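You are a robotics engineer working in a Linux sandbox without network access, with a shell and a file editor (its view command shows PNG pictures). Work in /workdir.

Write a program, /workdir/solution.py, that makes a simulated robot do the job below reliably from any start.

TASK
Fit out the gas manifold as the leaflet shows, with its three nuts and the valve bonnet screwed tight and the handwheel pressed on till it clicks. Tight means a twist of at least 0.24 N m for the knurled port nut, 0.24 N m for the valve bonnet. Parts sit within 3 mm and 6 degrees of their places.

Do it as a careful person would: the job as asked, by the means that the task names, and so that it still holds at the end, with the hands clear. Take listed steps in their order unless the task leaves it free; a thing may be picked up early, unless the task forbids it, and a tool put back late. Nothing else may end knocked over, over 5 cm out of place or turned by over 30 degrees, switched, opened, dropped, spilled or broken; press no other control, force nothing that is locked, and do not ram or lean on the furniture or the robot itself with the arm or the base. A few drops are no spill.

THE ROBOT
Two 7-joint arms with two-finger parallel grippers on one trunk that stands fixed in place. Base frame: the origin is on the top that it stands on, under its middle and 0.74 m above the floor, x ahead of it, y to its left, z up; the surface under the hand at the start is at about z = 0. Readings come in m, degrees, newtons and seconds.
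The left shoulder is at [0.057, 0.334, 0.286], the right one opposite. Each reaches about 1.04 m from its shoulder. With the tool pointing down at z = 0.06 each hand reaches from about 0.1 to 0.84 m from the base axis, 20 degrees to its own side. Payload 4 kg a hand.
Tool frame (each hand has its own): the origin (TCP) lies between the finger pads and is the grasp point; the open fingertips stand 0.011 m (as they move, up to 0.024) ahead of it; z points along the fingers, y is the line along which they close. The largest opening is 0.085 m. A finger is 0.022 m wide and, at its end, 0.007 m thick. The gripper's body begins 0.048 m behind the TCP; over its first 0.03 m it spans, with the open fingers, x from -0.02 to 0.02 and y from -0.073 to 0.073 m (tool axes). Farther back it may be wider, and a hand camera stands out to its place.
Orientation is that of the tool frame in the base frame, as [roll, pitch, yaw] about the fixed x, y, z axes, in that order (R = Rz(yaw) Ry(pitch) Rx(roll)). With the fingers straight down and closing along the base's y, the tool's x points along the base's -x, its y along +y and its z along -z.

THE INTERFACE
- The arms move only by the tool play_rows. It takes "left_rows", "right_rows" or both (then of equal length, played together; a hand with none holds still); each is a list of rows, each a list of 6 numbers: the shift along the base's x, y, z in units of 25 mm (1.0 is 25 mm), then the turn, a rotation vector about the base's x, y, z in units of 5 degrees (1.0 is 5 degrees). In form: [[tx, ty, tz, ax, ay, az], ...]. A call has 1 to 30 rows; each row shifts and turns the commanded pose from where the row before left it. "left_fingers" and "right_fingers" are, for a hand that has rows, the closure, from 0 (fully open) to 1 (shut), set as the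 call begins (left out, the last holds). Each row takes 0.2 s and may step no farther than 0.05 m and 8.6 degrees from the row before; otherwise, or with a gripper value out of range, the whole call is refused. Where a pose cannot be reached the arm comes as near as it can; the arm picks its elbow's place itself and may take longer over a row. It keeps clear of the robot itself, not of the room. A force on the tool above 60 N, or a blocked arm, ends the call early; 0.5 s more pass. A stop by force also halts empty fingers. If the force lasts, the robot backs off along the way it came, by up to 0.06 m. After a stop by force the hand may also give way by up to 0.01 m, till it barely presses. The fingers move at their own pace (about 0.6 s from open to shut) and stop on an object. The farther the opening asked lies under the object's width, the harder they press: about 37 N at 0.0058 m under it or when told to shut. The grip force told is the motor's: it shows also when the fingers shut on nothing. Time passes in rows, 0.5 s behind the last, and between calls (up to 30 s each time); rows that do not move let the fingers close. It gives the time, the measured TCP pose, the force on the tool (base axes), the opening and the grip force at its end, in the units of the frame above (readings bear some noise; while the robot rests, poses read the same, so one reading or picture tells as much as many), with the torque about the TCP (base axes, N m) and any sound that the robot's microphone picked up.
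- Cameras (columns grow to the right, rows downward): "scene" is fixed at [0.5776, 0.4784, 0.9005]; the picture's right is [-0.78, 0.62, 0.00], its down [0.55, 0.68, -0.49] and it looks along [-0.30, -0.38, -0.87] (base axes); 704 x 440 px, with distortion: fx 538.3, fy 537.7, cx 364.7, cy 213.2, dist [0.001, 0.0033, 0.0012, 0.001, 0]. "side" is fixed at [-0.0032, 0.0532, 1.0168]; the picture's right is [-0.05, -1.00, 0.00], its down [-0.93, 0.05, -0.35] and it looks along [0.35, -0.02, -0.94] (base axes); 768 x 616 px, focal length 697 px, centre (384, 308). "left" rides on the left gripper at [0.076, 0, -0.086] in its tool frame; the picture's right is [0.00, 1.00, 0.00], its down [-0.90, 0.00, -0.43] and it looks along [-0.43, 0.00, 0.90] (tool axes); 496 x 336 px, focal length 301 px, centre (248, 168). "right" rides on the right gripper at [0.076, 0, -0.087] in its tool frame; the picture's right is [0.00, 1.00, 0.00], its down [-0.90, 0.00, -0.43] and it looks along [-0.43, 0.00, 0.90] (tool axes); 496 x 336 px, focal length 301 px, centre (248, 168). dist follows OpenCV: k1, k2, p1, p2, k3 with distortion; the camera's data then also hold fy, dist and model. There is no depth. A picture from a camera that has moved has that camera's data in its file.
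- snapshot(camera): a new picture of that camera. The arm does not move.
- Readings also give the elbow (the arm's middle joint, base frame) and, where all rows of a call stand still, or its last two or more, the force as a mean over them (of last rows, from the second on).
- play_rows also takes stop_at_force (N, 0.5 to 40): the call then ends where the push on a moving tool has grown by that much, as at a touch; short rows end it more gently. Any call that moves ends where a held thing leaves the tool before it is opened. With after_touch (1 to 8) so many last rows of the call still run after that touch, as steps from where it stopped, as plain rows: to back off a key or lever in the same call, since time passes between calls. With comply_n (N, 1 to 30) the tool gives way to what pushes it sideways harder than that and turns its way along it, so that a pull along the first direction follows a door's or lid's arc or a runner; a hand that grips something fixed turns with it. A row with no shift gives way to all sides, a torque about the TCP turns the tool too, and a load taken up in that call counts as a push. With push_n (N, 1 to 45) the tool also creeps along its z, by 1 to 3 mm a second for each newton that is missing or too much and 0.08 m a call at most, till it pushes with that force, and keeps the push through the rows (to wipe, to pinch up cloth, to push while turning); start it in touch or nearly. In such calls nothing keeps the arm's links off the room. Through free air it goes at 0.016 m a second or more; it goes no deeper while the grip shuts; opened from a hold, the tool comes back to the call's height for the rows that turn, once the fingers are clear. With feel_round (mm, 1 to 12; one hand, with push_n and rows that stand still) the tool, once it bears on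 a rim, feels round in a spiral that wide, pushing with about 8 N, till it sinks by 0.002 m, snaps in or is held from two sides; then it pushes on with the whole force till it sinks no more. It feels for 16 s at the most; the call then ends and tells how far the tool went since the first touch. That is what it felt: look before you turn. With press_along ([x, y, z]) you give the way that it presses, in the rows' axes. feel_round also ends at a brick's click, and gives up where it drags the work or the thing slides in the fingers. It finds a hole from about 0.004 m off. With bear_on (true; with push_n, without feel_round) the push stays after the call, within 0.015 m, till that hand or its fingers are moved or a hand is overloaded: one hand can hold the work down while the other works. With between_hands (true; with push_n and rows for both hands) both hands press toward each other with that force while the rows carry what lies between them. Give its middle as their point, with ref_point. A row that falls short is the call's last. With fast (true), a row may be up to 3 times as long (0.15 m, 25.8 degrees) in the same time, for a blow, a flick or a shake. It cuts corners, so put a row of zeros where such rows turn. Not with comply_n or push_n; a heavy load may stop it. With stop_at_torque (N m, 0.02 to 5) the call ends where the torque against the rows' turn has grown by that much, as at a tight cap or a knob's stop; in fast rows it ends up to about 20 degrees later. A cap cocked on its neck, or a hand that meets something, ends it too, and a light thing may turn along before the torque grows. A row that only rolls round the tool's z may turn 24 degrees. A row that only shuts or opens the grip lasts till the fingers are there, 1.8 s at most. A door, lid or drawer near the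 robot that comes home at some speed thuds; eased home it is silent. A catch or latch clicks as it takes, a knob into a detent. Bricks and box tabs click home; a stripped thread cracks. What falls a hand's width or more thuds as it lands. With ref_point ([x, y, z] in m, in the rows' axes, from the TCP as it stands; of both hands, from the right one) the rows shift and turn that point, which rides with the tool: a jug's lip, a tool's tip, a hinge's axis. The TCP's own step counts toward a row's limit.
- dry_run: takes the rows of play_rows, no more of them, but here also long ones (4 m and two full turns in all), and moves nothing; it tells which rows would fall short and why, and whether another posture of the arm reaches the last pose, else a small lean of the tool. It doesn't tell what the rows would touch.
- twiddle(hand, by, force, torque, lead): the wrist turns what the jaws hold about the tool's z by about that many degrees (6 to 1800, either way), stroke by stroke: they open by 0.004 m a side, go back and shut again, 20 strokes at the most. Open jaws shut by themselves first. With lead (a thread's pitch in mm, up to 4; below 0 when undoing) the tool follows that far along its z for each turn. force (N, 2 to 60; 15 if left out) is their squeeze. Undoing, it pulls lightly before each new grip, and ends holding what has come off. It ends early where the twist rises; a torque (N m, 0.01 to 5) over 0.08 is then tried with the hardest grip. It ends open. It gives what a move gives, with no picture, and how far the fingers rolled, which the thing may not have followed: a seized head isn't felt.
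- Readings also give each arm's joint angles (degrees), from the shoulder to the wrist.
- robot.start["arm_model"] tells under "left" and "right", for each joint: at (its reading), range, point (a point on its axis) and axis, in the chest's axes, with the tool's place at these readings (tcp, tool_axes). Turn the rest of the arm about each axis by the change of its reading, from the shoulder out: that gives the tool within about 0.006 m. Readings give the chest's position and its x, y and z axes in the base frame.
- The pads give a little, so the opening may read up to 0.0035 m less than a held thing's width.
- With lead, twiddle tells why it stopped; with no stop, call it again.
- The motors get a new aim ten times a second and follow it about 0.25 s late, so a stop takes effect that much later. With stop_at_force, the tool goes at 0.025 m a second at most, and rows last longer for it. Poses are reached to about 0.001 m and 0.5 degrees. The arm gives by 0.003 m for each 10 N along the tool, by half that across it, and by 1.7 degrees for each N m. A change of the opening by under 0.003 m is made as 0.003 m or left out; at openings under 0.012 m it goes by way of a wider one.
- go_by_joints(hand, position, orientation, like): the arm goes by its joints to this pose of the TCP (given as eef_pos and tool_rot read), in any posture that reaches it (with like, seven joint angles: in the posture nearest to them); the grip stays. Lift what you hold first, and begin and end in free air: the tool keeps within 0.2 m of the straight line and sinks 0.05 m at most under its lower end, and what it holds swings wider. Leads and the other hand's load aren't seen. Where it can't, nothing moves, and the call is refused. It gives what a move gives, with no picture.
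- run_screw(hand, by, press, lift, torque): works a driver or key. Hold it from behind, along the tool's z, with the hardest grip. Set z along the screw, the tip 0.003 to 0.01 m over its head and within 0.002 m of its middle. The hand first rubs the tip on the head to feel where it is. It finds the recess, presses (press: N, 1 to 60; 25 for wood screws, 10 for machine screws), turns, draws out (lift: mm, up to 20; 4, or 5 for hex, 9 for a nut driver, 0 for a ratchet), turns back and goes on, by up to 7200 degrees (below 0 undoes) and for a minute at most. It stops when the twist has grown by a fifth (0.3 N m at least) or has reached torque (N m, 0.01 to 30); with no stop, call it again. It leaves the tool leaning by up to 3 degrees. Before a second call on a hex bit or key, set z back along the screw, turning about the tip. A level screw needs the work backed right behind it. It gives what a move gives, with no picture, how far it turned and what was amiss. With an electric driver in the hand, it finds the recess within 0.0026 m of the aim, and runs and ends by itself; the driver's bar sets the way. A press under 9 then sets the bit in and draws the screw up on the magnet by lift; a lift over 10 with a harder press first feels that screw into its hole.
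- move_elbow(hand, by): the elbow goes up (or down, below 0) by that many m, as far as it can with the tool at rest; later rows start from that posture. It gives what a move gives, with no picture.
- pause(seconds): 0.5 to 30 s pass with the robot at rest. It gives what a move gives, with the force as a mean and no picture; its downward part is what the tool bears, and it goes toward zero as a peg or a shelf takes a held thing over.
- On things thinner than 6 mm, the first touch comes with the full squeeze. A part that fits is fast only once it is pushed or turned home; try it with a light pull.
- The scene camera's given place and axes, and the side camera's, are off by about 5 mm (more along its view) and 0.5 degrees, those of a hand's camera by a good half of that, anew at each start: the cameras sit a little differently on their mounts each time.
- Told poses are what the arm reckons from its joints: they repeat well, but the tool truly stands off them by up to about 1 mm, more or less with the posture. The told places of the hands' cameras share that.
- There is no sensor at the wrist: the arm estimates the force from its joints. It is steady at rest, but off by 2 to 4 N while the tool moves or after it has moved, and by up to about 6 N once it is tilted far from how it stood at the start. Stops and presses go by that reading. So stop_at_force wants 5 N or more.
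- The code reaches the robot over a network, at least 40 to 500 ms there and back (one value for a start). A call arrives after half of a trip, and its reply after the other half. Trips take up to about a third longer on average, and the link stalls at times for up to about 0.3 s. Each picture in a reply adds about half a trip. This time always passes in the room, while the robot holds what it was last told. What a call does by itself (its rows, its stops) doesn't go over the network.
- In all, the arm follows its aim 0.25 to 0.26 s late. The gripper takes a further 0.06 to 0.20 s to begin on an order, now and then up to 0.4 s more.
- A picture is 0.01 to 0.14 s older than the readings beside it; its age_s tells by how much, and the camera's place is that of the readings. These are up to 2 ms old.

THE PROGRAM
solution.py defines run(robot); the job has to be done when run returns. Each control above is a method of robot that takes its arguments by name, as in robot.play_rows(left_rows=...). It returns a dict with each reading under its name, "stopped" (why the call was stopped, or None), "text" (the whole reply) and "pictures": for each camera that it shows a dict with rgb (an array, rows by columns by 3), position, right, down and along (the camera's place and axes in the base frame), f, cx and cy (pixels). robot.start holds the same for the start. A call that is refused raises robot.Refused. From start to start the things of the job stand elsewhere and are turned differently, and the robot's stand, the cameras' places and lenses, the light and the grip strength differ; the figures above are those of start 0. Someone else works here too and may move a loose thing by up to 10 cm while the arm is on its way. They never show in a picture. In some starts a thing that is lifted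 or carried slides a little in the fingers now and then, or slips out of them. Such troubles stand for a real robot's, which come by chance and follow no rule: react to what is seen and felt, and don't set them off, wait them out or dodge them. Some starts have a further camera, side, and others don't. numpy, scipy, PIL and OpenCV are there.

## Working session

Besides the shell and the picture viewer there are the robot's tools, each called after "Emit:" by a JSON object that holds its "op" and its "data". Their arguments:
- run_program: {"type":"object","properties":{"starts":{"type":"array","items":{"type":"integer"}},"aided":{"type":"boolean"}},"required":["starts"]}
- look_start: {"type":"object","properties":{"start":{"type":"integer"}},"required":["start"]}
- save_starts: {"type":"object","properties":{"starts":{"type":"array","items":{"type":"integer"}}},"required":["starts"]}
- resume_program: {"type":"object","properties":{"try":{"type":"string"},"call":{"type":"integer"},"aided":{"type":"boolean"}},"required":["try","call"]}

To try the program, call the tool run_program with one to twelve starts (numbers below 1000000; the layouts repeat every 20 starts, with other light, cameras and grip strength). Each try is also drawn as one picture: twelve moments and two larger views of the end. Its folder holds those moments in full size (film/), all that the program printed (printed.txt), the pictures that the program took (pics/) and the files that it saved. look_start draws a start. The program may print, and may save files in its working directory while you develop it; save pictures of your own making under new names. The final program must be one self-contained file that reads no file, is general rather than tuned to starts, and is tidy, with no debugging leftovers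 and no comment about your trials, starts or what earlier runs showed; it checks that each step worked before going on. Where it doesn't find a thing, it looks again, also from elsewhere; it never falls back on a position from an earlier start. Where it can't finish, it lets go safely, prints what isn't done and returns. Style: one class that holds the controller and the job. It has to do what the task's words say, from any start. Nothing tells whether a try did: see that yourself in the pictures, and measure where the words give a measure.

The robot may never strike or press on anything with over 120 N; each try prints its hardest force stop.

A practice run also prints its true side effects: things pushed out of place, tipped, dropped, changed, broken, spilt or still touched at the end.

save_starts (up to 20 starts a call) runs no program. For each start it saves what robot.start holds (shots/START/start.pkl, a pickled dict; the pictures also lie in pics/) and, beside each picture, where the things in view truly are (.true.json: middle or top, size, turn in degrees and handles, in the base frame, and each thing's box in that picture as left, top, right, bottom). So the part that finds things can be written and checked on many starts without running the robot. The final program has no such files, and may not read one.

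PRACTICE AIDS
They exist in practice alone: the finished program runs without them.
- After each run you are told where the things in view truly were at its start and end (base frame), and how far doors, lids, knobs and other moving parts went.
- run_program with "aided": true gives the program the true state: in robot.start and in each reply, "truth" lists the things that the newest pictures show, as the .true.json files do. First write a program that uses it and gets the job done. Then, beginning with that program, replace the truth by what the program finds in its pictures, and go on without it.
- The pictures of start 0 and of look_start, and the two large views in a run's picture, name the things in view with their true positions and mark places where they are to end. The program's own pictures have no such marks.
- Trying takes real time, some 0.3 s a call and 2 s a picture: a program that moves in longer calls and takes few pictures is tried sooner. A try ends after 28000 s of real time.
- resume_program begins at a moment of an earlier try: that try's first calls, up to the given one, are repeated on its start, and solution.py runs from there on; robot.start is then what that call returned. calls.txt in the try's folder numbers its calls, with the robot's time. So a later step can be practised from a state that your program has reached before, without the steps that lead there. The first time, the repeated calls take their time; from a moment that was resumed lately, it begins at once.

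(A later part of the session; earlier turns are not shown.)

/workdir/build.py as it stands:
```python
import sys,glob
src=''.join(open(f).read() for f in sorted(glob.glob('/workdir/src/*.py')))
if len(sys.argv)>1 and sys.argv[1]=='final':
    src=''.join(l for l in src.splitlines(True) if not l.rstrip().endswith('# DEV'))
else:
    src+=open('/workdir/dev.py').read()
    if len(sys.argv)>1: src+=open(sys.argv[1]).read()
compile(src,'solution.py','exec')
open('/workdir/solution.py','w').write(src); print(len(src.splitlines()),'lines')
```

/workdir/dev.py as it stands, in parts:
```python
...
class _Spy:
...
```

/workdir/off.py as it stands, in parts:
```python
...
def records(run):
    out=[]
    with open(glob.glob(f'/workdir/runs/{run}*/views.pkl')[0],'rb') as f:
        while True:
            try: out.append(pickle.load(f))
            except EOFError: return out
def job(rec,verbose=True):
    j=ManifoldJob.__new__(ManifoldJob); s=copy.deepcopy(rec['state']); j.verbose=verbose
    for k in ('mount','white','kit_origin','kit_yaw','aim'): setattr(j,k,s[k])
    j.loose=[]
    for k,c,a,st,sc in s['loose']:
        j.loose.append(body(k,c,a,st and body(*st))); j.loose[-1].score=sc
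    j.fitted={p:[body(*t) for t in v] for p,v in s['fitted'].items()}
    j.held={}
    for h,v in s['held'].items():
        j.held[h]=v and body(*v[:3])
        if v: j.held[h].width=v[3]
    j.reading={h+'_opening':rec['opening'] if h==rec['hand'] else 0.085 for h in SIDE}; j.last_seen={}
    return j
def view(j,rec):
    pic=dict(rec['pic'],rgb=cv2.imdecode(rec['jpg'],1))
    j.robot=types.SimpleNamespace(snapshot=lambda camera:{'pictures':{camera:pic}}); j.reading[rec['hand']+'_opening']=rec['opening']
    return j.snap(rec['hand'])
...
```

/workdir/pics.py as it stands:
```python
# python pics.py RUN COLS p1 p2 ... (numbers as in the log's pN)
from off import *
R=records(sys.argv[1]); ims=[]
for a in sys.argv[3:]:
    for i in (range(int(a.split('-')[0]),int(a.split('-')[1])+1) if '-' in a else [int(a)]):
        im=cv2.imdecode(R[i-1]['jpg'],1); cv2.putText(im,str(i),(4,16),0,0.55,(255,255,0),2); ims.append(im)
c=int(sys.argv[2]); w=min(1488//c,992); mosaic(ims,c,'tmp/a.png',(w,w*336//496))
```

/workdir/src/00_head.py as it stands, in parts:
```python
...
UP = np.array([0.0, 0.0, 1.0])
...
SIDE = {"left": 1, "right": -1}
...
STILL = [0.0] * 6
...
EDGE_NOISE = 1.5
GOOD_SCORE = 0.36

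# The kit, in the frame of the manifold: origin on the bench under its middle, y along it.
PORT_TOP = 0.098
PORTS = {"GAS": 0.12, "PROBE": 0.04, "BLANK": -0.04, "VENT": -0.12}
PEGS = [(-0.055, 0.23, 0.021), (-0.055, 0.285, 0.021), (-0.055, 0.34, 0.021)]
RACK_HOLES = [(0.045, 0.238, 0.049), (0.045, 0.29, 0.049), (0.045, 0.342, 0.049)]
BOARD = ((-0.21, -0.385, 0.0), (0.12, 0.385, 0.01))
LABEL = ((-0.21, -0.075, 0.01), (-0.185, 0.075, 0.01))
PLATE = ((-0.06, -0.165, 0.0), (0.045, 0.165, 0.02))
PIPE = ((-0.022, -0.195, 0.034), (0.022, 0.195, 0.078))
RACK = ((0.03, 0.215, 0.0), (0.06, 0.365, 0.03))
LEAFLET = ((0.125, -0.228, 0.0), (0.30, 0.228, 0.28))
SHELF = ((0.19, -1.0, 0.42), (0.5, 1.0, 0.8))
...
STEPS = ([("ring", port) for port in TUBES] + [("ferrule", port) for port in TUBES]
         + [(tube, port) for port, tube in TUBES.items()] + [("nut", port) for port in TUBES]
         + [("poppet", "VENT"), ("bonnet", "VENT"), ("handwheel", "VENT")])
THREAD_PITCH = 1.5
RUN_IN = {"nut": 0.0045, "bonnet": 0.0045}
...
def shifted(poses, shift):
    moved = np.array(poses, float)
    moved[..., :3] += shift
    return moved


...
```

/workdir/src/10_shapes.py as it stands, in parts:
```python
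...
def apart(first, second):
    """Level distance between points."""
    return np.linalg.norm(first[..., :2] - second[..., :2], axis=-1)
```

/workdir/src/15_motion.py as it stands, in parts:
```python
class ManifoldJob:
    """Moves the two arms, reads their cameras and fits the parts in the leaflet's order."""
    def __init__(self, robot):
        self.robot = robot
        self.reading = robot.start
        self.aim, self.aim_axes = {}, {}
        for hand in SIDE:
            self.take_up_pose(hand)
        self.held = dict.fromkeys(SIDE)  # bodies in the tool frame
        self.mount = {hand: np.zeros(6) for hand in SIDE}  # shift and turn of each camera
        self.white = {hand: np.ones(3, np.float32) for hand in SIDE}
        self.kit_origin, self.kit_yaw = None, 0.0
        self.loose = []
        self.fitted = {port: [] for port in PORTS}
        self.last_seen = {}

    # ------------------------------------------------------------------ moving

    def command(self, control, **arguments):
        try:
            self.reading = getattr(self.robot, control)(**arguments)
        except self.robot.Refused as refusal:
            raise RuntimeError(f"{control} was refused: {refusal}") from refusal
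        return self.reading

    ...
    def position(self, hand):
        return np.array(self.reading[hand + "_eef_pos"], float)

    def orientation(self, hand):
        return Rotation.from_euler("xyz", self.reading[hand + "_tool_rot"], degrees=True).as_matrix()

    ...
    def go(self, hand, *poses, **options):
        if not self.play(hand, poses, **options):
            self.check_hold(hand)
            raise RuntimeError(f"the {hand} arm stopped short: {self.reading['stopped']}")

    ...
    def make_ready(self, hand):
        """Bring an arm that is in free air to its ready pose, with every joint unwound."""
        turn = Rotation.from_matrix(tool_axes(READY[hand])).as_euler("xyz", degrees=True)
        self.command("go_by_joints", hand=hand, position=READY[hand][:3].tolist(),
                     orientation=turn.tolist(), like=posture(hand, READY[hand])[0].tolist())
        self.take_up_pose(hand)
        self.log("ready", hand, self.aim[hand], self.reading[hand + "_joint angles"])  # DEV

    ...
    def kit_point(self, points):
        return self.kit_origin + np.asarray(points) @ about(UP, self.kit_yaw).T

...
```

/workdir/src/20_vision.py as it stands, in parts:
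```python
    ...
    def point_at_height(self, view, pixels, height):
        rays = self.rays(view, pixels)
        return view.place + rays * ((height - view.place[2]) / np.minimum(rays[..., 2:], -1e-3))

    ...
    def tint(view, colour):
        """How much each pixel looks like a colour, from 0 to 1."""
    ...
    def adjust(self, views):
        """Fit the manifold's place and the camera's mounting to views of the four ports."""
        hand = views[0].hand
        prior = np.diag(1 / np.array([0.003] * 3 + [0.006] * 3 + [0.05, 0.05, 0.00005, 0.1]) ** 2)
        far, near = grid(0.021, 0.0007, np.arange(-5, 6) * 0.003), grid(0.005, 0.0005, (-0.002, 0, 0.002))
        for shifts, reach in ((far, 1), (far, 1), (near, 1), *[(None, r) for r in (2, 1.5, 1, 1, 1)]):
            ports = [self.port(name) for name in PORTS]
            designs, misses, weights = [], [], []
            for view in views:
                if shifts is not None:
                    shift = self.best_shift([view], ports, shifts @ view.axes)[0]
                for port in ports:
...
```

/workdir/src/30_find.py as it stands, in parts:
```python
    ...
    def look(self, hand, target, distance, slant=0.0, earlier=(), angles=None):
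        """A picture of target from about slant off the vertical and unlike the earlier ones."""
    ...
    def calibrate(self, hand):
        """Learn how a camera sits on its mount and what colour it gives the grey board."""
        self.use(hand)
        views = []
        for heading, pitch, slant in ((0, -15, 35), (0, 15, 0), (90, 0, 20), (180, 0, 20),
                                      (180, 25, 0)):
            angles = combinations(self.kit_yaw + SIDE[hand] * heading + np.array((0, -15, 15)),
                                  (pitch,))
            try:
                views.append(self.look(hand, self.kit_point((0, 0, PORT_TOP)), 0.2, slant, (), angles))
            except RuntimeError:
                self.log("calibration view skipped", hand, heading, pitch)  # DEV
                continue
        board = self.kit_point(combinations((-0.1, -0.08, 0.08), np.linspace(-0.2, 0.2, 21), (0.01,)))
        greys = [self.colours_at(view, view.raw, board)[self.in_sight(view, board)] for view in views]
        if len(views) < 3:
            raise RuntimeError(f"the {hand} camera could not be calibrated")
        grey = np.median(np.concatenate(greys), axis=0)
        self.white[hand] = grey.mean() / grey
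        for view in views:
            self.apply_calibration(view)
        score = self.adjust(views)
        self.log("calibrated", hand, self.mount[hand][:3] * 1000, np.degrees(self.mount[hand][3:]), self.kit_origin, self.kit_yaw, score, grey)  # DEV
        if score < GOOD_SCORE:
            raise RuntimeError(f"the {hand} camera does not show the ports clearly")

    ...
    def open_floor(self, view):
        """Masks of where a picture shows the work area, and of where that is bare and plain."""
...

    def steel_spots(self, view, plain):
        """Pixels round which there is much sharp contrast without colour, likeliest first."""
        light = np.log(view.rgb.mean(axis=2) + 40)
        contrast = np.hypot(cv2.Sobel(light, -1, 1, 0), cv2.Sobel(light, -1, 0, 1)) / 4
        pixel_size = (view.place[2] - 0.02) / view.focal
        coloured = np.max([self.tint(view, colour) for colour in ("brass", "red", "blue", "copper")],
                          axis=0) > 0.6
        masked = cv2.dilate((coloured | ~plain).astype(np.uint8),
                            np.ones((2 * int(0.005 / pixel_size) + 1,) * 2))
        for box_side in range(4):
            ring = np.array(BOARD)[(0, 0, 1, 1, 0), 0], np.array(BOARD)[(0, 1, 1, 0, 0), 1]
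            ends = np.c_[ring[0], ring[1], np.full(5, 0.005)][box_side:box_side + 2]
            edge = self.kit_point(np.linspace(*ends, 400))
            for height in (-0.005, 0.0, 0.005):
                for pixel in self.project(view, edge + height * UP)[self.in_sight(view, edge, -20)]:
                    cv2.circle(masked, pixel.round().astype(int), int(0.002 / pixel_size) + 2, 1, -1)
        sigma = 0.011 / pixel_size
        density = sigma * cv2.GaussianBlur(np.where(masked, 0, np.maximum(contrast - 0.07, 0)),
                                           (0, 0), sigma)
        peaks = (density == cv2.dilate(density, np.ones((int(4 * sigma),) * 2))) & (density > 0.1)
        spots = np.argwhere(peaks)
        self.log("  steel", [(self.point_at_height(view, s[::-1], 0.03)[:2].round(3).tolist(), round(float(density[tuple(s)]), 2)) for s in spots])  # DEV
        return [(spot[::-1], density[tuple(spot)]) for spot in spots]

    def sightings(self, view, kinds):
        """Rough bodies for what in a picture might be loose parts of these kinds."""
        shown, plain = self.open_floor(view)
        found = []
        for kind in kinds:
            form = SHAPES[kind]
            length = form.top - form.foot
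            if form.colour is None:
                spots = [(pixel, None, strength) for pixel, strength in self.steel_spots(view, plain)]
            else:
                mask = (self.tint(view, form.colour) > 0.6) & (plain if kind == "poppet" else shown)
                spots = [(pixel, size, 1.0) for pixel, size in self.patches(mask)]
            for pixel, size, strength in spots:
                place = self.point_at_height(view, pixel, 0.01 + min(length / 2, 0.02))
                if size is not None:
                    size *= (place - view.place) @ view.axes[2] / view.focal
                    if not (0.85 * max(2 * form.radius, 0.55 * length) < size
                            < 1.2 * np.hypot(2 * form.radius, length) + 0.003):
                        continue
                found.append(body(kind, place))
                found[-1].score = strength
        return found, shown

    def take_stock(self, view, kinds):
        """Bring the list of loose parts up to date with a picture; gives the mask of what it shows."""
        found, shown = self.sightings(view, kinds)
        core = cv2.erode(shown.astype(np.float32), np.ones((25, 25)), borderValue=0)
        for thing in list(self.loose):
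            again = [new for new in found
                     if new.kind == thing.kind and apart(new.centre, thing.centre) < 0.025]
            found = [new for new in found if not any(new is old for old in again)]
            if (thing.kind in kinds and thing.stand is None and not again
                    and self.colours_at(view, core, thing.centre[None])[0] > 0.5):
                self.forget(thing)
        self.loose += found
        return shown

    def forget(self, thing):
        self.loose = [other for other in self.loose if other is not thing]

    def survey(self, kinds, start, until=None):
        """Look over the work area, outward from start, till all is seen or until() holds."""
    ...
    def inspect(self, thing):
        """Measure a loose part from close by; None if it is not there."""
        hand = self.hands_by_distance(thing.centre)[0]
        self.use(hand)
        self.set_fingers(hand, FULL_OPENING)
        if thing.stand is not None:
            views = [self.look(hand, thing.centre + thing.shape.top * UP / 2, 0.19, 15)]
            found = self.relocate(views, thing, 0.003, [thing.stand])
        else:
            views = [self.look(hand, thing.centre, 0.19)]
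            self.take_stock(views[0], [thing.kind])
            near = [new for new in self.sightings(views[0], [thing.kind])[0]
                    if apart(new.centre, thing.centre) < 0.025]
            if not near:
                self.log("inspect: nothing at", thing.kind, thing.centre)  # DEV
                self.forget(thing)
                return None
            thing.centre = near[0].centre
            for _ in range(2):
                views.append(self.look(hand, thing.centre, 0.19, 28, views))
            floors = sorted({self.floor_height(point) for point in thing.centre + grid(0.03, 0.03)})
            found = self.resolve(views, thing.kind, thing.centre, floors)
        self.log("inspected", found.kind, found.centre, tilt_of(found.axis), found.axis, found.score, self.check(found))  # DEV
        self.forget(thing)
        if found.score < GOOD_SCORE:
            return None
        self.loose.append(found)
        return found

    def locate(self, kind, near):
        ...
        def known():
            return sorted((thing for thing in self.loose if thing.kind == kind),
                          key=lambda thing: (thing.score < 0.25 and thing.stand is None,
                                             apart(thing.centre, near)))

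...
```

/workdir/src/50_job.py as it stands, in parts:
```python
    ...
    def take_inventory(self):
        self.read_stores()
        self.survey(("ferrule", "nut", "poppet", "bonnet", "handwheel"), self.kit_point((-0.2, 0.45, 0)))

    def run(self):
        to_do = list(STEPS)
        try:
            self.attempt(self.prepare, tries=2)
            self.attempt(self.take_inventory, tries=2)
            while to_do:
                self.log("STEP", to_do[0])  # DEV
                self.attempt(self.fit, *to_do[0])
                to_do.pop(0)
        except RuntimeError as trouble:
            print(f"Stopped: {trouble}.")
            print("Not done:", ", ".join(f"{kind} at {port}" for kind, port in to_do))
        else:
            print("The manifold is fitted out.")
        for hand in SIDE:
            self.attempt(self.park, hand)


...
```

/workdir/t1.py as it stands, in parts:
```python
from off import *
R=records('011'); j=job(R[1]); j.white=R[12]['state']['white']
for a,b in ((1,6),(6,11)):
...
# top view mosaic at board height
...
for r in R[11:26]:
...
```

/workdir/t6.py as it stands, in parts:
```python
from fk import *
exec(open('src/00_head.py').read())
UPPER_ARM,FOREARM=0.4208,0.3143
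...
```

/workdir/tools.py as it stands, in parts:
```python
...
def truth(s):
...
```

```bash
cd /workdir && python - <<'E'
import re
p='src/00_head.py'; s=open(p).read()
s=s.replace('BOARD = ((-0.21, -0.385, 0.0), (0.12, 0.385, 0.01))','BOARD = ((-0.21, -0.39, 0.0), (0.12, 0.39, 0.01))')
s=s.replace('(-0.185, 0.075, 0.01))','(-0.19, 0.075, 0.01))')
s=s.replace('PLATE = ((-0.06, -0.165, 0.0), (0.045, 0.165, 0.02))','PLATE = ((-0.05, -0.17, 0.0), (0.05, 0.17, 0.02))')
s=s.replace('PIPE = ((-0.022, -0.195, 0.034), (0.022, 0.195, 0.078))','PIPE = ((-0.022, -0.185, 0.034), (0.022, 0.185, 0.078))')
s=s.replace('(0.06, 0.365, 0.03))','(0.06, 0.37, 0.03))')
s=s.replace('LEAFLET = ((0.125, -0.228, 0.0), (0.30, 0.228, 0.28))','LEAFLET = ((0.125, -0.215, 0.0), (0.30, 0.215, 0.28))')
open(p,'w').write(s)
E
python t1.py
```

```text
0.6638691533933516 {'left': array([ 0.0059,  0.0042, -0.0082, -0.0056,  0.0006,  0.0013]), 'right': array([0., 0., 0., 0., 0., 0.])} [ 0.4144  0.0302 -0.0001] -0.47968043506722796 1.9426119327545166
0.6783304213904523 {'left': array([ 0.0059,  0.0042, -0.0082, -0.0056,  0.0006,  0.0013]), 'right': array([-0.0008, -0.0006, -0.0011, -0.0012,  0.0078,  0.0098])} [ 0.4151  0.0293 -0.0001] -0.3491943970734304 1.7463304996490479
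```

View /workdir/tmp/a.png

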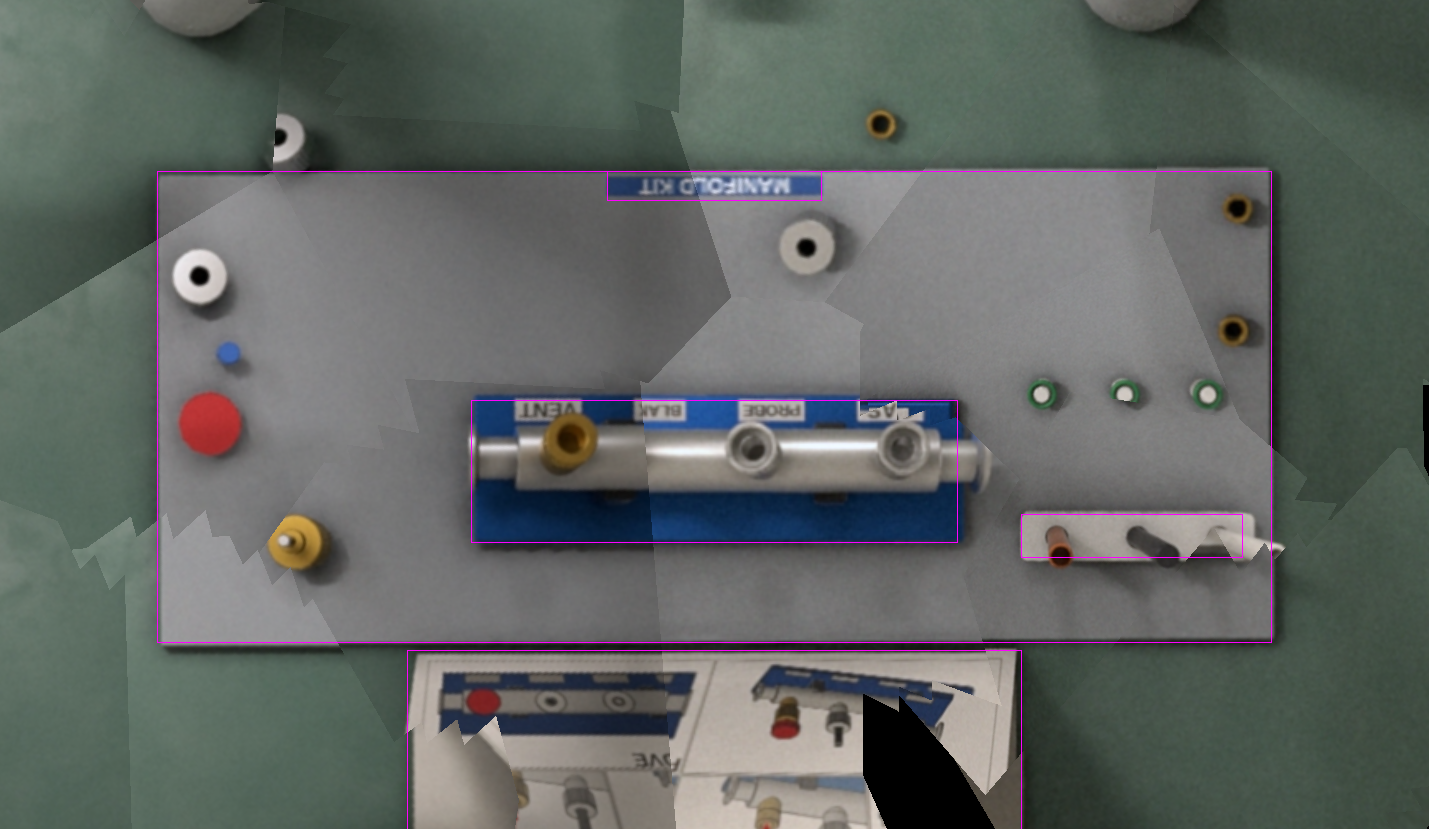

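```bash
cd /workdir && python - <<'E'
p='src/30_find.py'; s=open(p).read()
a=s.index('    def steel_spots'); b=s.index('    def sightings')
s=s[:a]+'''    def steel_spots(self, view, plain):
        """Pixels round which sharp colourless edges run in all directions, with their strength."""
        light = np.log(view.rgb.mean(axis=2) + 40)
        slope = (cv2.Sobel(light, -1, 1, 0) + 1j * cv2.Sobel(light, -1, 0, 1)) / 4
        pixel_size = (view.place[2] - 0.02) / view.focal
        coloured = np.max([self.tint(view, colour) for colour in ("brass", "red", "blue", "green")],
                          axis=0) > 0.6
        masked = cv2.dilate((coloured | ~plain).astype(np.uint8),
                            np.ones((2 * int(0.005 / pixel_size) + 1,) * 2))
        sharp, turn = np.where(masked, 0, np.maximum(np.abs(slope) - 0.07, 0)), 2 * np.angle(slope)
        sigma = 0.011 / pixel_size
        total, *straight = (sigma * cv2.GaussianBlur(sharp * share, (0, 0), sigma)
                            for share in (1, np.cos(turn), np.sin(turn)))
        density = total - np.hypot(*straight)
        peaks = (density == cv2.dilate(density, np.ones((int(4 * sigma),) * 2))) & (density > 0.05)
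        spots = np.argwhere(peaks)
        self.log("  steel", [(self.point_at_height(view, s[::-1], 0.03)[:2].round(3).tolist(), round(float(density[tuple(s)]), 2)) for s in spots])  # DEV
        return [(spot[::-1], density[tuple(spot)]) for spot in spots]

'''+s[b:]
open(p,'w').write(s)
E
cat > t2.py <<'E'
from off import *
R=records('011'); j=job(R[1]); j.white=R[12]['state']['white']
for a,b in ((1,6),(6,11)):
    vs=[view(j,r) for r in R[a:b]]; j.adjust(vs)
j.loose=[t for t in job(R[13]).loose if t.stand]
for r in R[11:27]:
    v=view(j,r); t=time.time(); j.steel_spots(v,j.open_floor(v)[1])
print(time.time()-t)
E
python t2.py
```

```text
  steel [([0.21, 0.406], 0.42), ([0.252, 0.398], 0.11)]
  steel [([0.538, 0.241], 0.58), ([0.338, 0.398], 0.08), ([0.519, 0.399], 0.21)]
  steel [([0.357, 0.332], 0.06), ([0.32, 0.411], 0.08), ([0.21, 0.411], 0.34)]
  steel [([0.203, 0.422], 0.22)]
  steel [([0.181, 0.171], 0.09), ([0.251, 0.098], 1.58), ([0.212, 0.404], 0.27)]
  steel [([0.252, 0.101], 1.32)]
  steel [([0.547, 0.253], 0.17), ([0.379, 0.283], 0.13), ([0.53, 0.415], 0.53), ([0.377, 0.336], 0.14)]
  steel [([0.254, 0.098], 0.71), ([0.202, 0.161], 0.06), ([0.543, 0.234], 0.32)]
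  steel [([0.253, 0.097], 0.66), ([0.183, -0.267], 1.51), ([0.21, -0.34], 0.13), ([0.257, -0.34], 0.16)]
  steel [([0.542, -0.178], 0.21), ([0.476, -0.232], 0.08)]
  steel [([0.195, -0.245], 0.06)]
  steel [([0.184, -0.263], 1.27), ([0.535, -0.193], 0.33), ([0.125, -0.322], 0.06), ([0.28, -0.332], 1.83), ([0.218, -0.352], 0.16)]
  steel [([0.545, 0.023], 0.09), ([0.526, -0.355], 0.28)]
  steel [([0.186, -0.265], 1.35), ([0.284, -0.332], 1.03), ([0.211, -0.355], 0.27)]
  steel [([0.564, -0.202], 0.11), ([0.529, -0.361], 0.41)]
  steel []
0.30844712257385254
```

```bash
cd /workdir && python - <<'E'
def sub(p,a,b):
    s=open(p).read(); assert s.count(a)==1,(p,a,s.count(a)); open(p,'w').write(s.replace(a,b))
p='src/30_find.py'
sub(p,'''        for heading, pitch, slant in ((0, -15, 35), (0, 15, 0), (90, 0, 20), (180, 0, 20),
                                      (180, 25, 0)):
''','''        for heading, pitch, slant, along in CALIBRATION_VIEWS:
            target = self.kit_point((0, SIDE[hand] * along, PORT_TOP))
''')
sub(p,'self.look(hand, self.kit_point((0, 0, PORT_TOP)), 0.2, slant, (), angles)','self.look(hand, target, 0.2, slant, (), angles)')
sub(p,'(density > 0.05)','(density > 0.35)')
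sub(p,'''        self.loose += found
        return shown
''','''        self.loose += found
        nuts = sorted((thing for thing in self.loose if thing.kind == "nut"), key=lambda nut: -nut.score)
        for doubtful in nuts[sum(kind == "nut" for kind, _ in self.to_do):]:
            self.forget(doubtful)
        return shown
''')
sub(p,'''            found = [new for new in found if not any(new is old for old in again)]
''','''            found = [new for new in found if not any(new is old for old in again)]
            thing.score = max([thing.score] + [new.score for new in again])
''')
sub(p,'''                          key=lambda thing: (thing.score < 0.25 and thing.stand is None,
                                             apart(thing.centre, near)))''','''                          key=lambda thing: apart(thing.centre, near))''')
sub(p,'self.take_stock(views[0], [thing.kind])','self.take_stock(views[0], {thing.kind, *SCATTERED})')
sub('src/00_head.py','THREAD_PITCH = 1.5','SCATTERED = ("ferrule", "nut", "poppet", "bonnet", "handwheel")\nTHREAD_PITCH = 1.5')
sub('src/00_head.py','GOOD_SCORE = 0.36\n','''GOOD_SCORE = 0.36
# The tool's heading and pitch, the slant of the view and its place along the manifold.
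CALIBRATION_VIEWS = ((0, -15, 35, 0.0), (0, 15, 0, -0.1), (0, 15, 0, 0.1), (90, 0, 20, 0.0),
                     (180, 0, 20, 0.05), (180, 25, 0, -0.05))
''')
sub('src/20_vision.py','[0.003] * 3 + [0.006] * 3','[0.004] * 3 + [0.006] * 3')
p='src/50_job.py'
sub(p,'self.survey(("ferrule", "nut", "poppet", "bonnet", "handwheel"), ','self.survey(SCATTERED, ')
s=open(p).read().replace('        to_do = list(STEPS)\n','').replace('to_do','self.to_do'); open(p,'w').write(s)
sub('src/15_motion.py','        self.last_seen = {}\n','        self.last_seen = {}\n        self.to_do = list(STEPS)\n')
sub('off.py','j.last_seen={}','j.last_seen={}; j.to_do=list(STEPS)')
E
python build.py
```

```text
1575 lines
```

Emit:
{"op": "run_program", "data": {"starts": [0], "aided": true}}

```text
start 0: the program ran to its end; ended at 405 s after 249 calls; force stops 0; side effects: none; picture: runs/012_start0/film.png
truly, at the start (base frame, m): seal ring middle [0.36, 0.37, 0.021], turned -90.0 degrees; brass ferrule middle [0.234, 0.398, 0.017], turned 16.0 degrees; copper inlet pipe middle [0.46, 0.268, 0.049], turned -90.0 degrees; seal ring middle [0.36, 0.315, 0.021], turned -90.0 degrees; brass ferrule middle [0.317, 0.395, 0.017], turned -88.0 degrees; ceramic probe tube middle [0.46, 0.372, 0.049], turned -90.0 degrees; seal ring middle [0.36, 0.26, 0.021], turned -90.0 degrees; brass ferrule middle [0.172, 0.146, 0.007], turned 53.0 degrees; blanking rod middle [0.46, 0.32, 0.049], turned -90.0 degrees; valve poppet middle [0.331, -0.313, 0.024], turned -156.0 degrees; knurled port nut middle [0.186, -0.267, 0.017], turned -131.0 degrees; knurled port nut middle [0.25, 0.097, 0.022], turned 75.0 degrees; knurled port nut middle [0.281, -0.332, 0.022], turned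 -139.0 degrees; valve bonnet middle [0.465, -0.257, 0.031], turned -144.0 degrees; valve handwheel middle [0.378, -0.325, 0.019], turned 12.0 degrees; gas manifold middle [0.415, 0.03, 0.054], turned -90.0 degrees
truly, at the end (base frame, m): seal ring middle [0.223, 0.233, 0.012], turned 40.0 degrees; brass ferrule middle [0.234, 0.398, 0.017], turned 16.0 degrees; copper inlet pipe middle [0.46, 0.268, 0.049], turned -90.0 degrees; seal ring middle [0.414, 0.15, 0.098], turned -115.0 degrees; brass ferrule middle [0.317, 0.395, 0.017], turned -88.0 degrees; ceramic probe tube middle [0.46, 0.372, 0.049], turned -90.0 degrees; seal ring middle [0.414, 0.15, 0.094], turned -104.0 degrees; brass ferrule middle [0.172, 0.146, 0.007], turned 53.0 degrees; blanking rod middle [0.46, 0.32, 0.049], turned -90.0 degrees; valve poppet middle [0.331, -0.313, 0.024], turned -156.0 degrees; knurled port nut middle [0.186, -0.267, 0.017], turned -131.0 degrees; knurled port nut middle [0.25, 0.097, 0.022], turned 75.0 degrees; knurled port nut middle [0.281, -0.332, 0.022], turned -139.0 degrees; valve bonnet middle [0.465, -0.257, 0.031], turned -144.0 degrees; valve handwheel middle [0.378, -0.325, 0.019], turned 12.0 degrees; gas manifold middle [0.415, 0.03, 0.054], turned -90.0 degrees
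Stopped: the right arm stopped short: None.
Not done: ring at GAS, ring at PROBE, ring at BLANK, ferrule at GAS, ferrule at PROBE, ferrule at BLANK, copper pipe at GAS, ceramic tube at PROBE, blanking rod at BLANK, nut at GAS, nut at PROBE, nut at BLANK, poppet at VENT, bonnet at VENT, handwheel at VENT
```

```bash
cd /workdir && cat > lg.sh <<'E'
#!/bin/bash
# lg.sh RUN [width]
cut -c1-${2:-220} runs/$1*/log.txt | grep -v "s survey \| steel \| stored "
E
chmod +x lg.sh; ./lg.sh 012 | head -120
```

```text
1 p0 4s ready left [ 0.3897 0.4002 0.2103 50.0998 -0.1 ] [-12.6, 10.8, -0.4, 114.0, 0.0, 55.1, 142.1]
2 p0 6s ready right [ 0.39 -0.4001 0.2103 -50. 0. ] [-9.0, 10.8, 3.7, 113.9, -0.7, 55.3, 143.0]
4 p1 10s manifold (0.5947, array([0.4172, 0.0266, 0. ]), -0.4999) [(0.18, 62), (0.52, -180), (0.39, 0), (0.38, -4)]
16 p7 25s calibrated left [ 5.8484 4.2117 -8.3223] [-0.2018 0.0777 -0.2554] [ 0.4145 0.0301 -0.0001] -0.0623 0.6824 [132.3438 127.2148 117.5918]
17 p7 31s wound left [-32.1239 3.8529 -38.8 -0.832 11. 0.7792 -11.9761]
18 p7 34s ready left [ 0.39 0.4001 0.2098 50.0003 0.2 ] [-11.9, 10.9, 0.7, 113.9, -0.4, 55.2, 142.8]
30 p13 50s calibrated right [-0.8277 -0.6393 -1.0905] [-0.0605 0.3961 0.3151] [ 0.415 0.0293 -0.0001] -0.0872 0.6532 [112.417 112.3877 107.0117]
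31 p13 57s wound right [-31.7239 3.5529 -37.8 -1.032 10.5 0.7792 -11.0761]
32 p13 59s ready right [ 0.3897 -0.4001 0.2097 -50.1002 0.1 ] [-12.8, 10.9, -0.4, 114.0, -0.1, 55.1, 142.3]
63 p28 110s STEP ('ring', 'GAS')
67 p29 117s inspected ring [0.3596 0.2602 0.0209] 1.4664e-05 [0. 0. 1.] 0.7856 | TRUE [0.36, 0.26, 0.021] tilt 0 err [-0.4 0.2 -0.1]
70 p30 120s  last look [ 0.0003 -0.0002 -0. ] 0.7797 [-0.0007 -0.0011 -0.0016]
73 p30 124s  gripped 0.0191 [-0.0013 -0.0008 -0. ]
74 p30 126s  lifted [-0.0015 0. 0.0215] | TRUE held [-0.0013 -0.0003 0.0186] tilt 1 age 0
76 p31 129s  held [-0.0032 0.0004 0.0214] [ 0.0322 0.0001 -0.9995] was [-0.0015 0. 0.0215] [0.6, 0.61, 0.62, 0.45, 0.62, 0.42, 0.58, 0.31] | TRUE held [-0.0007 -0.0007 0.0192] tilt 2 age 0
76 p31 129s  guide port [-0.0005 0.0009 -0. ] 0.7608
78 p32 131s  held [-0.0028 0.0003 0.0213] [ 0.0536 0.0005 -0.9986] was [-0.0032 0.0004 0.0214] [0.63, 0.63, 0.62, 0.54, 0.62, 0.38, 0.62, 0.25] | TRUE held [-0.0008 0.0001 0.0188] tilt 2 age 0
78 p32 131s  miss [ 0.0003 -0.0001 0.0048] | TRUE [0.412, 0.15, 0.108] tilt 2 yaw -100.0 age 0
86 p34 139s verify ring GAS [-0.0018 0.0008 0.0056] 3.3183 0.4912 | TRUE [0.413, 0.15, 0.097] tilt 29 err [0.4 0.1 2.6]
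86 p34 139s TROUBLE the ring does not sit right at the GAS port
89 p35 143s inspected ring [0.3595 0.315 0.0209] 2.1967e-05 [0. 0. 1.] 0.7982 | TRUE [0.36, 0.315, 0.021] tilt 0 err [-0.5 0. -0.1]
92 p36 145s  last look [-0. 0.0001 -0. ] 0.8124 [-0.0009 -0.0016 -0.0014]
95 p36 151s  gripped 0.0195 [-0.0015 -0.0009 -0.0005]
96 p36 152s  lifted [-0.0017 0. 0.021 ] | TRUE held [-0.0017 -0.001 0.0214] tilt 0 age 0
98 p37 156s  held [-0.0022 0.0004 0.021 ] [ 0.0202 0. -0.9998] was [-0.0017 0. 0.021 ] [0.48, 0.55, 0.55, 0.44, 0.49, 0.44, 0.51, 0.31] | TRUE held [-0.0016 -0.0003 0.0206] tilt 1 age 0
98 p37 156s  guide port [-0.0005 0.0009 -0. ] 0.5834
100 p38 158s  held [-0.002 0.0005 0.0211] [ 0.0133 0.0001 -0.9999] was [-0.0022 0.0004 0.021 ] [0.51, 0.51, 0.5, 0.45, 0.45, 0.44, 0.44, 0.38] | TRUE held [-0.0018 -0.0003 0.0214] tilt 0 age 0
100 p38 158s  miss [-0.0009 0.0004 0.0047] | TRUE [0.413, 0.15, 0.105] tilt 0 yaw -115.0 age 0
102 p39 159s  held [-0.002 0.0004 0.0211] [ 0.0084 0.0001 -1. ] was [-0.002 0.0005 0.0211] [0.47, 0.47, 0.43, 0.45, 0.41, 0.42, 0.43, 0.15] | TRUE held [-0.0024 -0.0005 0.0214] tilt 0 age 0
102 p39 159s  miss [0.0006 0.0005 0.0048] | TRUE [0.415, 0.15, 0.105] tilt 0 yaw -115.0 age 0
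104 p40 161s  held [-0.0021 0.0004 0.0212] [-0.0027 0.0001 -1. ] was [-0.002 0.0004 0.0211] [0.51, 0.51, 0.48, 0.47, 0.46, 0.48, 0.46, 0.32] | TRUE held [-0.0016 -0.0009 0.0215] tilt 0 age 0
104 p40 161s  miss [-0. -0.0004 0.0049] | TRUE [0.414, 0.149, 0.105] tilt 0 yaw -115.0 age 0
112 p42 169s verify ring GAS [-0.0018 0.0008 0.004 ] 2.9059 0.7249 | TRUE [0.414, 0.149, 0.098] tilt 5 err [-0.6 1.1 0. ]
112 p42 169s TROUBLE the ring does not sit right at the GAS port
115 p43 173s inspected ring [0.3595 0.3701 0.0209] 2.3004e-05 [0. 0. 1.] 0.8019 | TRUE [0.36, 0.37, 0.021] tilt 0 err [-0.5 0.1 -0.1]
118 p44 176s  last look [-0.0001 -0. -0. ] 0.8361 [-0.0012 0.0002 -0.0013]
121 p44 180s  gripped 0.0191 [-0.0014 -0.0004 -0.0007]
122 p44 182s  lifted [-0.0011 0. 0.0208] | TRUE held [-0.0016 -0.0008 0.0201] tilt 1 age 0
124 p45 186s  held [-0.0019 0.0004 0.0207] [ 0.0209 0. -0.9998] was [-0.0011 0. 0.0208] [0.49, 0.53, 0.54, 0.48, 0.52, 0.48, 0.49, 0.2] | TRUE held [-0.0017 -0.0005 0.0207] tilt 1 age 0
124 p45 186s  guide port [-0.0002 0.0008 -0. ] 0.6189
126 p46 188s  held [-0.0017 0.0005 0.0208] [ 0.0102 -0.0001 -0.9999] was [-0.0019 0.0004 0.0207] [0.5, 0.49, 0.46, 0.36, 0.41, 0.39, 0.41, 0.37] | TRUE held [-0.0018 -0.001 0.0206] tilt 1 age 0
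126 p46 188s  miss [-0.0008 -0. 0.004 ] | TRUE [0.414, 0.149, 0.105] tilt 1 yaw -134.0 age 0
128 p47 189s  held [-0.0147 0.0002 0.0326] [-0.4084 -0.0001 -0.9128] was [-0.0017 0.0005 0.0208] [0.47, 0.48, 0.48, 0.41, 0.48, 0.54, 0.43, 0.35] | TRUE held [-0.001 -0.0001 0.0208] tilt 1 age 0
128 p47 189s  miss [ 0.0121 0.0023 -0.0062] | TRUE [0.414, 0.149, 0.106] tilt 1 yaw -134.0 age 0
130 p48 192s  held [-0.0096 -0. 0.0316] [ 0.3132 -0. -0.9497] was [-0.0147 0.0002 0.0326] [0.42, 0.39, 0.43, 0.39, 0.55, 0.43, 0.55, 0.38] | TRUE held [-0.0012 -0.0001 0.0207] tilt 25 age 0
130 p48 192s  miss [-0.0035 -0.0011 0.0044] | TRUE [0.398, 0.146, 0.111] tilt 25 yaw -132.0 age 0
138 p50 202s verify ring GAS [-0.0018 0.0002 0.0043] 3.5544 0.7286 | TRUE [0.414, 0.15, 0.098] tilt 2 err [-0.6 -0.5 0.3]
138 p50 202s TROUBLE the ring does not sit right at the GAS port
145 p53 211s wound left [26.8761 0.5529 32.4 1.268 -7.5 -0.0208 8.9239]
146 p53 213s ready left [ 0.3899 0.4 0.2097 49.9 -0.2 ] [-11.0, 10.7, 1.3, 114.2, -0.1, 54.9, 142.4]
219 p83 349s TROUBLE no loose ring was found
249 p95 405s  play short right [ 0.39 -0.4 0.21 -50. 0. ] [ 0.3919 -0.3964 0.211 ] None [] [-10.7, 10.8, 1.0, 113.9, -0.2, 55.1, 141.5]
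249 p95 405s TROUBLE the right arm stopped short: None
249 p95 405s END cpu 26.7991
```

```bash
cd /workdir && cat > x1.py <<'E'
def run(robot):
    j=ManifoldJob(_Spy(robot)); h='left'
    for hand in SIDE: j.make_ready(hand)
    def err(tag):
        j.log(tag, ((j.position(h)-j.aim[h][:3])*1000).round(1), (Rotation.from_matrix(j.orientation(h)@j.aim_axes[h].T).as_rotvec(degrees=True)).round(2), j.reading[h+'_wrist_force'])
    rng=np.random.default_rng(0)
    for goal in ([0.41,0.12,0.2,60,0],[0.36,0.3,0.17,120,0],[0.41,0.05,0.2,20,0]):
        j.go(h,np.array(goal,float)); err('big')
        j.command('pause',seconds=0.5); err(' pause')
        j.command('pause',seconds=1.5); err(' pause')
        j.command('play_rows',left_rows=[STILL]*3); err(' still')
        for k in range(5):
            d=rng.normal(0,0.001,3); j.go(h,shifted(j.aim[h],d)); err(f'  small {(d*1000).round(1)}')
        j.go(h,shifted(j.aim[h],-0.03*UP),step=0.004,stop_at_force=8.0); err('down')
        j.command('pause',seconds=1.0); err(' pause')
        j.go(h,shifted(j.aim[h],0.03*UP),step=0.012); err('up')
        j.go(h,shifted(j.aim[h],-0.01*UP),step=0.003); err('down10')
        j.go(h,shifted(j.aim[h],-0.01*UP),step=0.003); err('down10')
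E
python build.py x1.py
```

```text
1593 lines
```

Emit:
{"op": "run_program", "data": {"starts": [0], "aided": true}}

```text
start 0: the program ran to its end; ended at 68 s after 44 calls; force stops 0; side effects: none; picture: runs/013_start0/film.png
truly, at the start (base frame, m): seal ring middle [0.36, 0.37, 0.021], turned -90.0 degrees; brass ferrule middle [0.234, 0.398, 0.017], turned 16.0 degrees; copper inlet pipe middle [0.46, 0.268, 0.049], turned -90.0 degrees; seal ring middle [0.36, 0.315, 0.021], turned -90.0 degrees; brass ferrule middle [0.317, 0.395, 0.017], turned -88.0 degrees; ceramic probe tube middle [0.46, 0.372, 0.049], turned -90.0 degrees; seal ring middle [0.36, 0.26, 0.021], turned -90.0 degrees; brass ferrule middle [0.172, 0.146, 0.007], turned 53.0 degrees; blanking rod middle [0.46, 0.32, 0.049], turned -90.0 degrees; valve poppet middle [0.331, -0.313, 0.024], turned -156.0 degrees; knurled port nut middle [0.186, -0.267, 0.017], turned -131.0 degrees; knurled port nut middle [0.25, 0.097, 0.022], turned 75.0 degrees; knurled port nut middle [0.281, -0.332, 0.022], turned -139.0 degrees; valve bonnet middle [0.465, -0.257, 0.031], turned -144.0 degrees; valve handwheel middle [0.378, -0.325, 0.019], turned 12.0 degrees; gas manifold middle [0.415, 0.03, 0.054], turned -90.0 degrees
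truly, at the end (base frame, m): seal ring middle [0.36, 0.37, 0.021], turned -90.0 degrees; brass ferrule middle [0.234, 0.398, 0.017], turned 16.0 degrees; copper inlet pipe middle [0.46, 0.268, 0.049], turned -90.0 degrees; seal ring middle [0.36, 0.315, 0.021], turned -90.0 degrees; brass ferrule middle [0.317, 0.395, 0.017], turned -88.0 degrees; ceramic probe tube middle [0.46, 0.372, 0.049], turned -90.0 degrees; seal ring middle [0.36, 0.26, 0.021], turned -90.0 degrees; brass ferrule middle [0.172, 0.146, 0.007], turned 53.0 degrees; blanking rod middle [0.46, 0.32, 0.049], turned -90.0 degrees; valve poppet middle [0.331, -0.313, 0.024], turned -156.0 degrees; knurled port nut middle [0.186, -0.267, 0.017], turned -131.0 degrees; knurled port nut middle [0.25, 0.097, 0.022], turned 75.0 degrees; knurled port nut middle [0.281, -0.332, 0.022], turned -139.0 degrees; valve bonnet middle [0.465, -0.257, 0.031], turned -144.0 degrees; valve handwheel middle [0.378, -0.325, 0.019], turned 12.0 degrees; gas manifold middle [0.415, 0.03, 0.054], turned -90.0 degrees
```

```bash
cd /workdir && ./lg.sh 013; python pics.py 012 3 30 31 32 33 34 37
```

```text
1 p0 4s ready left [ 0.3897 0.4002 0.2103 50.0998 -0.1 ] [-12.6, 10.8, -0.4, 114.0, 0.0, 55.1, 142.1]
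2 p0 6s ready right [ 0.39 -0.4001 0.2103 -50. 0. ] [-9.0, 10.8, 3.7, 113.9, -0.7, 55.3, 143.0]
3 p0 9s big [-0.3 -0.5 0.1] [ 0.24 0.21 -0.1 ] [-0.6, 2.7, 0.9]
4 p0 10s  pause [-0.2 -0.1 0.3] [ 0.24 0.21 -0.1 ] [-0.7, 3.0, 0.8]
5 p0 12s  pause [-0.2 -0.1 0.2] [ 0.24 0.21 -0.1 ] [-0.6, 3.0, 0.6]
6 p0 14s  still [-0.2 -0.1 0.2] [ 0.24 0.21 -0.1 ] [-0.6, 3.0, 0.7]
7 p0 14s  small [ 0.1 -0.1 0.6] [-0.3 0. -0.4] [ 0.24 0.21 -0.1 ] [-0.4, 2.8, 0.8]
8 p0 16s  small [ 0.1 -0.5 0.4] [ 0.6 -0. 0.3] [ 0.24 0.21 -0.1 ] [-0.4, 3.2, -0.7]
9 p0 16s  small [ 1.3 0.9 -0.7] [-0.3 -0.3 -0.3] [ 0.15 0.26 -0.1 ] [-0.8, 2.0, 0.2]
10 p0 17s  small [-1.3 -0.6 0. ] [ 0.5 -0.6 -0.4] [ 0.24 0.21 -0.1 ] [-0.7, 2.3, -0.4]
11 p0 18s  small [-2.3 -0.2 -1.2] [0.4 0.3 0. ] [ 0.24 0.21 -0.1 ] [-1.3, 1.8, -0.5]
12 p0 21s down [ 0.1 -0.1 -0.5] [ 0.15 0.26 -0.1 ] [0.1, 2.3, -1.2]
13 p0 22s  pause [ 0.2 -0.2 -0.3] [ 0.15 0.26 -0.1 ] [0.1, 2.4, -1.2]
14 p0 24s up [-0.3 0.1 0.1] [ 0.1 0.17 -0.1 ] [-1.4, 1.4, -1.2]
15 p0 25s down10 [-0.1 -0.4 -0.4] [ 0.15 0.26 -0.1 ] [-0.4, 1.1, -0.8]
16 p0 27s down10 [-0.1 -0.6 -0.9] [ 0.24 0.21 -0.1 ] [-1.6, 1.7, 0.5]
17 p0 29s big [ 0.1 1. -0.2] [-0.41 0.11 -0.3 ] [1.4, 2.7, 1.0]
18 p0 30s  pause [ 0. 0.8 -0.3] [-0.32 0.16 0.1 ] [0.9, 2.4, 0.2]
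19 p0 32s  pause [ 0. 0.8 -0.3] [-0.32 0.16 0.1 ] [0.8, 2.3, 0.1]
20 p0 33s  still [ 0. 0.7 -0.3] [-0.32 0.16 0.1 ] [0.8, 2.3, 0.2]
21 p0 34s  small [-0.7 -0.5 -0.3] [0. 0.3 0.1] [-0.32 0.16 0.1 ] [0.7, 2.7, 0.3]
22 p0 35s  small [ 0.4 1. -0.1] [0.2 0.2 0. ] [-0.32 0.16 0.1 ] [0.0, 2.5, 0.4]
23 p0 36s  small [ 1.4 -0.7 0.4] [ 0.6 0.2 -0.2] [-0.32 0.16 0.1 ] [-0.8, 2.3, 0.2]
24 p0 37s  small [ 0.9 0.1 -0.7] [0.1 0.9 0.3] [-0.32 0.16 0.1 ] [-0.8, 2.3, 0.5]
25 p0 38s  small [-0.9 -0.5 0.2] [0.2 0.3 0.1] [-0.32 0.16 0.1 ] [0.1, 2.0, 0.7]
26 p0 40s down [-0. 0. -0.4] [-0.32 0.16 0.1 ] [-0.5, 1.8, 0.2]
27 p0 42s  pause [ 0.1 0. -0.3] [-0.32 0.16 0.1 ] [-0.4, 1.7, 0.0]
28 p0 43s up [ 0.3 0.4 -0.3] [-0.32 0.16 0.1 ] [-0.8, 1.6, -0.5]
29 p0 45s down10 [ 0.8 0.5 -0.8] [-0.32 0.16 0.1 ] [-1.4, 3.2, -0.4]
30 p0 46s down10 [-0. 0.5 -0.3] [-0.32 0.16 0.1 ] [0.0, 3.0, 0.3]
31 p0 50s big [1. 0.7 0. ] [ 0.21 0.29 -0.3 ] [-0.7, 2.0, -0.8]
32 p0 51s  pause [0.8 1. 0. ] [ 0.21 0.29 -0.2 ] [-0.8, 2.0, -0.9]
33 p0 53s  pause [0.8 1. 0. ] [ 0.21 0.29 -0.2 ] [-0.7, 1.9, -0.9]
34 p0 54s  still [0.8 1. 0. ] [ 0.21 0.29 -0.2 ] [-0.7, 1.9, -0.9]
35 p0 55s  small [-1. -0.2 -0.2] [0.4 0.9 0.2] [ 0.21 0.29 -0.2 ] [-0.1, 1.8, -0.9]
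36 p0 56s  small [0.5 0.2 0.4] [ 1.4 0.6 -0.1] [ 0.15 0.16 -0.2 ] [0.8, 1.9, -1.1]
37 p0 57s  small [-0.7 -0.1 0.8] [0.6 1.3 0. ] [ 0.21 0.29 -0.2 ] [0.5, 1.2, -1.9]
38 p0 58s  small [ 1.5 -1.3 1.5] [0.7 1.4 0. ] [ 0.21 0.29 -0.2 ] [0.4, 2.0, -0.9]
39 p0 59s  small [1.3 0.8 0.3] [ 0.9 0.7 -0.1] [ 0.21 0.29 -0.2 ] [0.0, 2.4, -1.0]
40 p0 62s down [ 0.4 0.4 -0.5] [ 0.21 0.29 -0.2 ] [-0.3, 3.1, -0.4]
41 p0 63s  pause [ 0.6 0.3 -0.3] [ 0.21 0.29 -0.2 ] [-0.4, 3.0, -0.5]
42 p0 64s up [0.6 1. 0. ] [ 0.15 0.16 -0.2 ] [-0.1, 3.1, 0.3]
43 p0 66s down10 [ 0.6 1.2 -0.5] [ 0.21 0.29 -0.2 ] [-1.1, 2.2, 1.8]
44 p0 68s down10 [ 0.9 0.8 -0.1] [ 0.21 0.29 -0.2 ] [-1.6, 1.3, 0.9]
```

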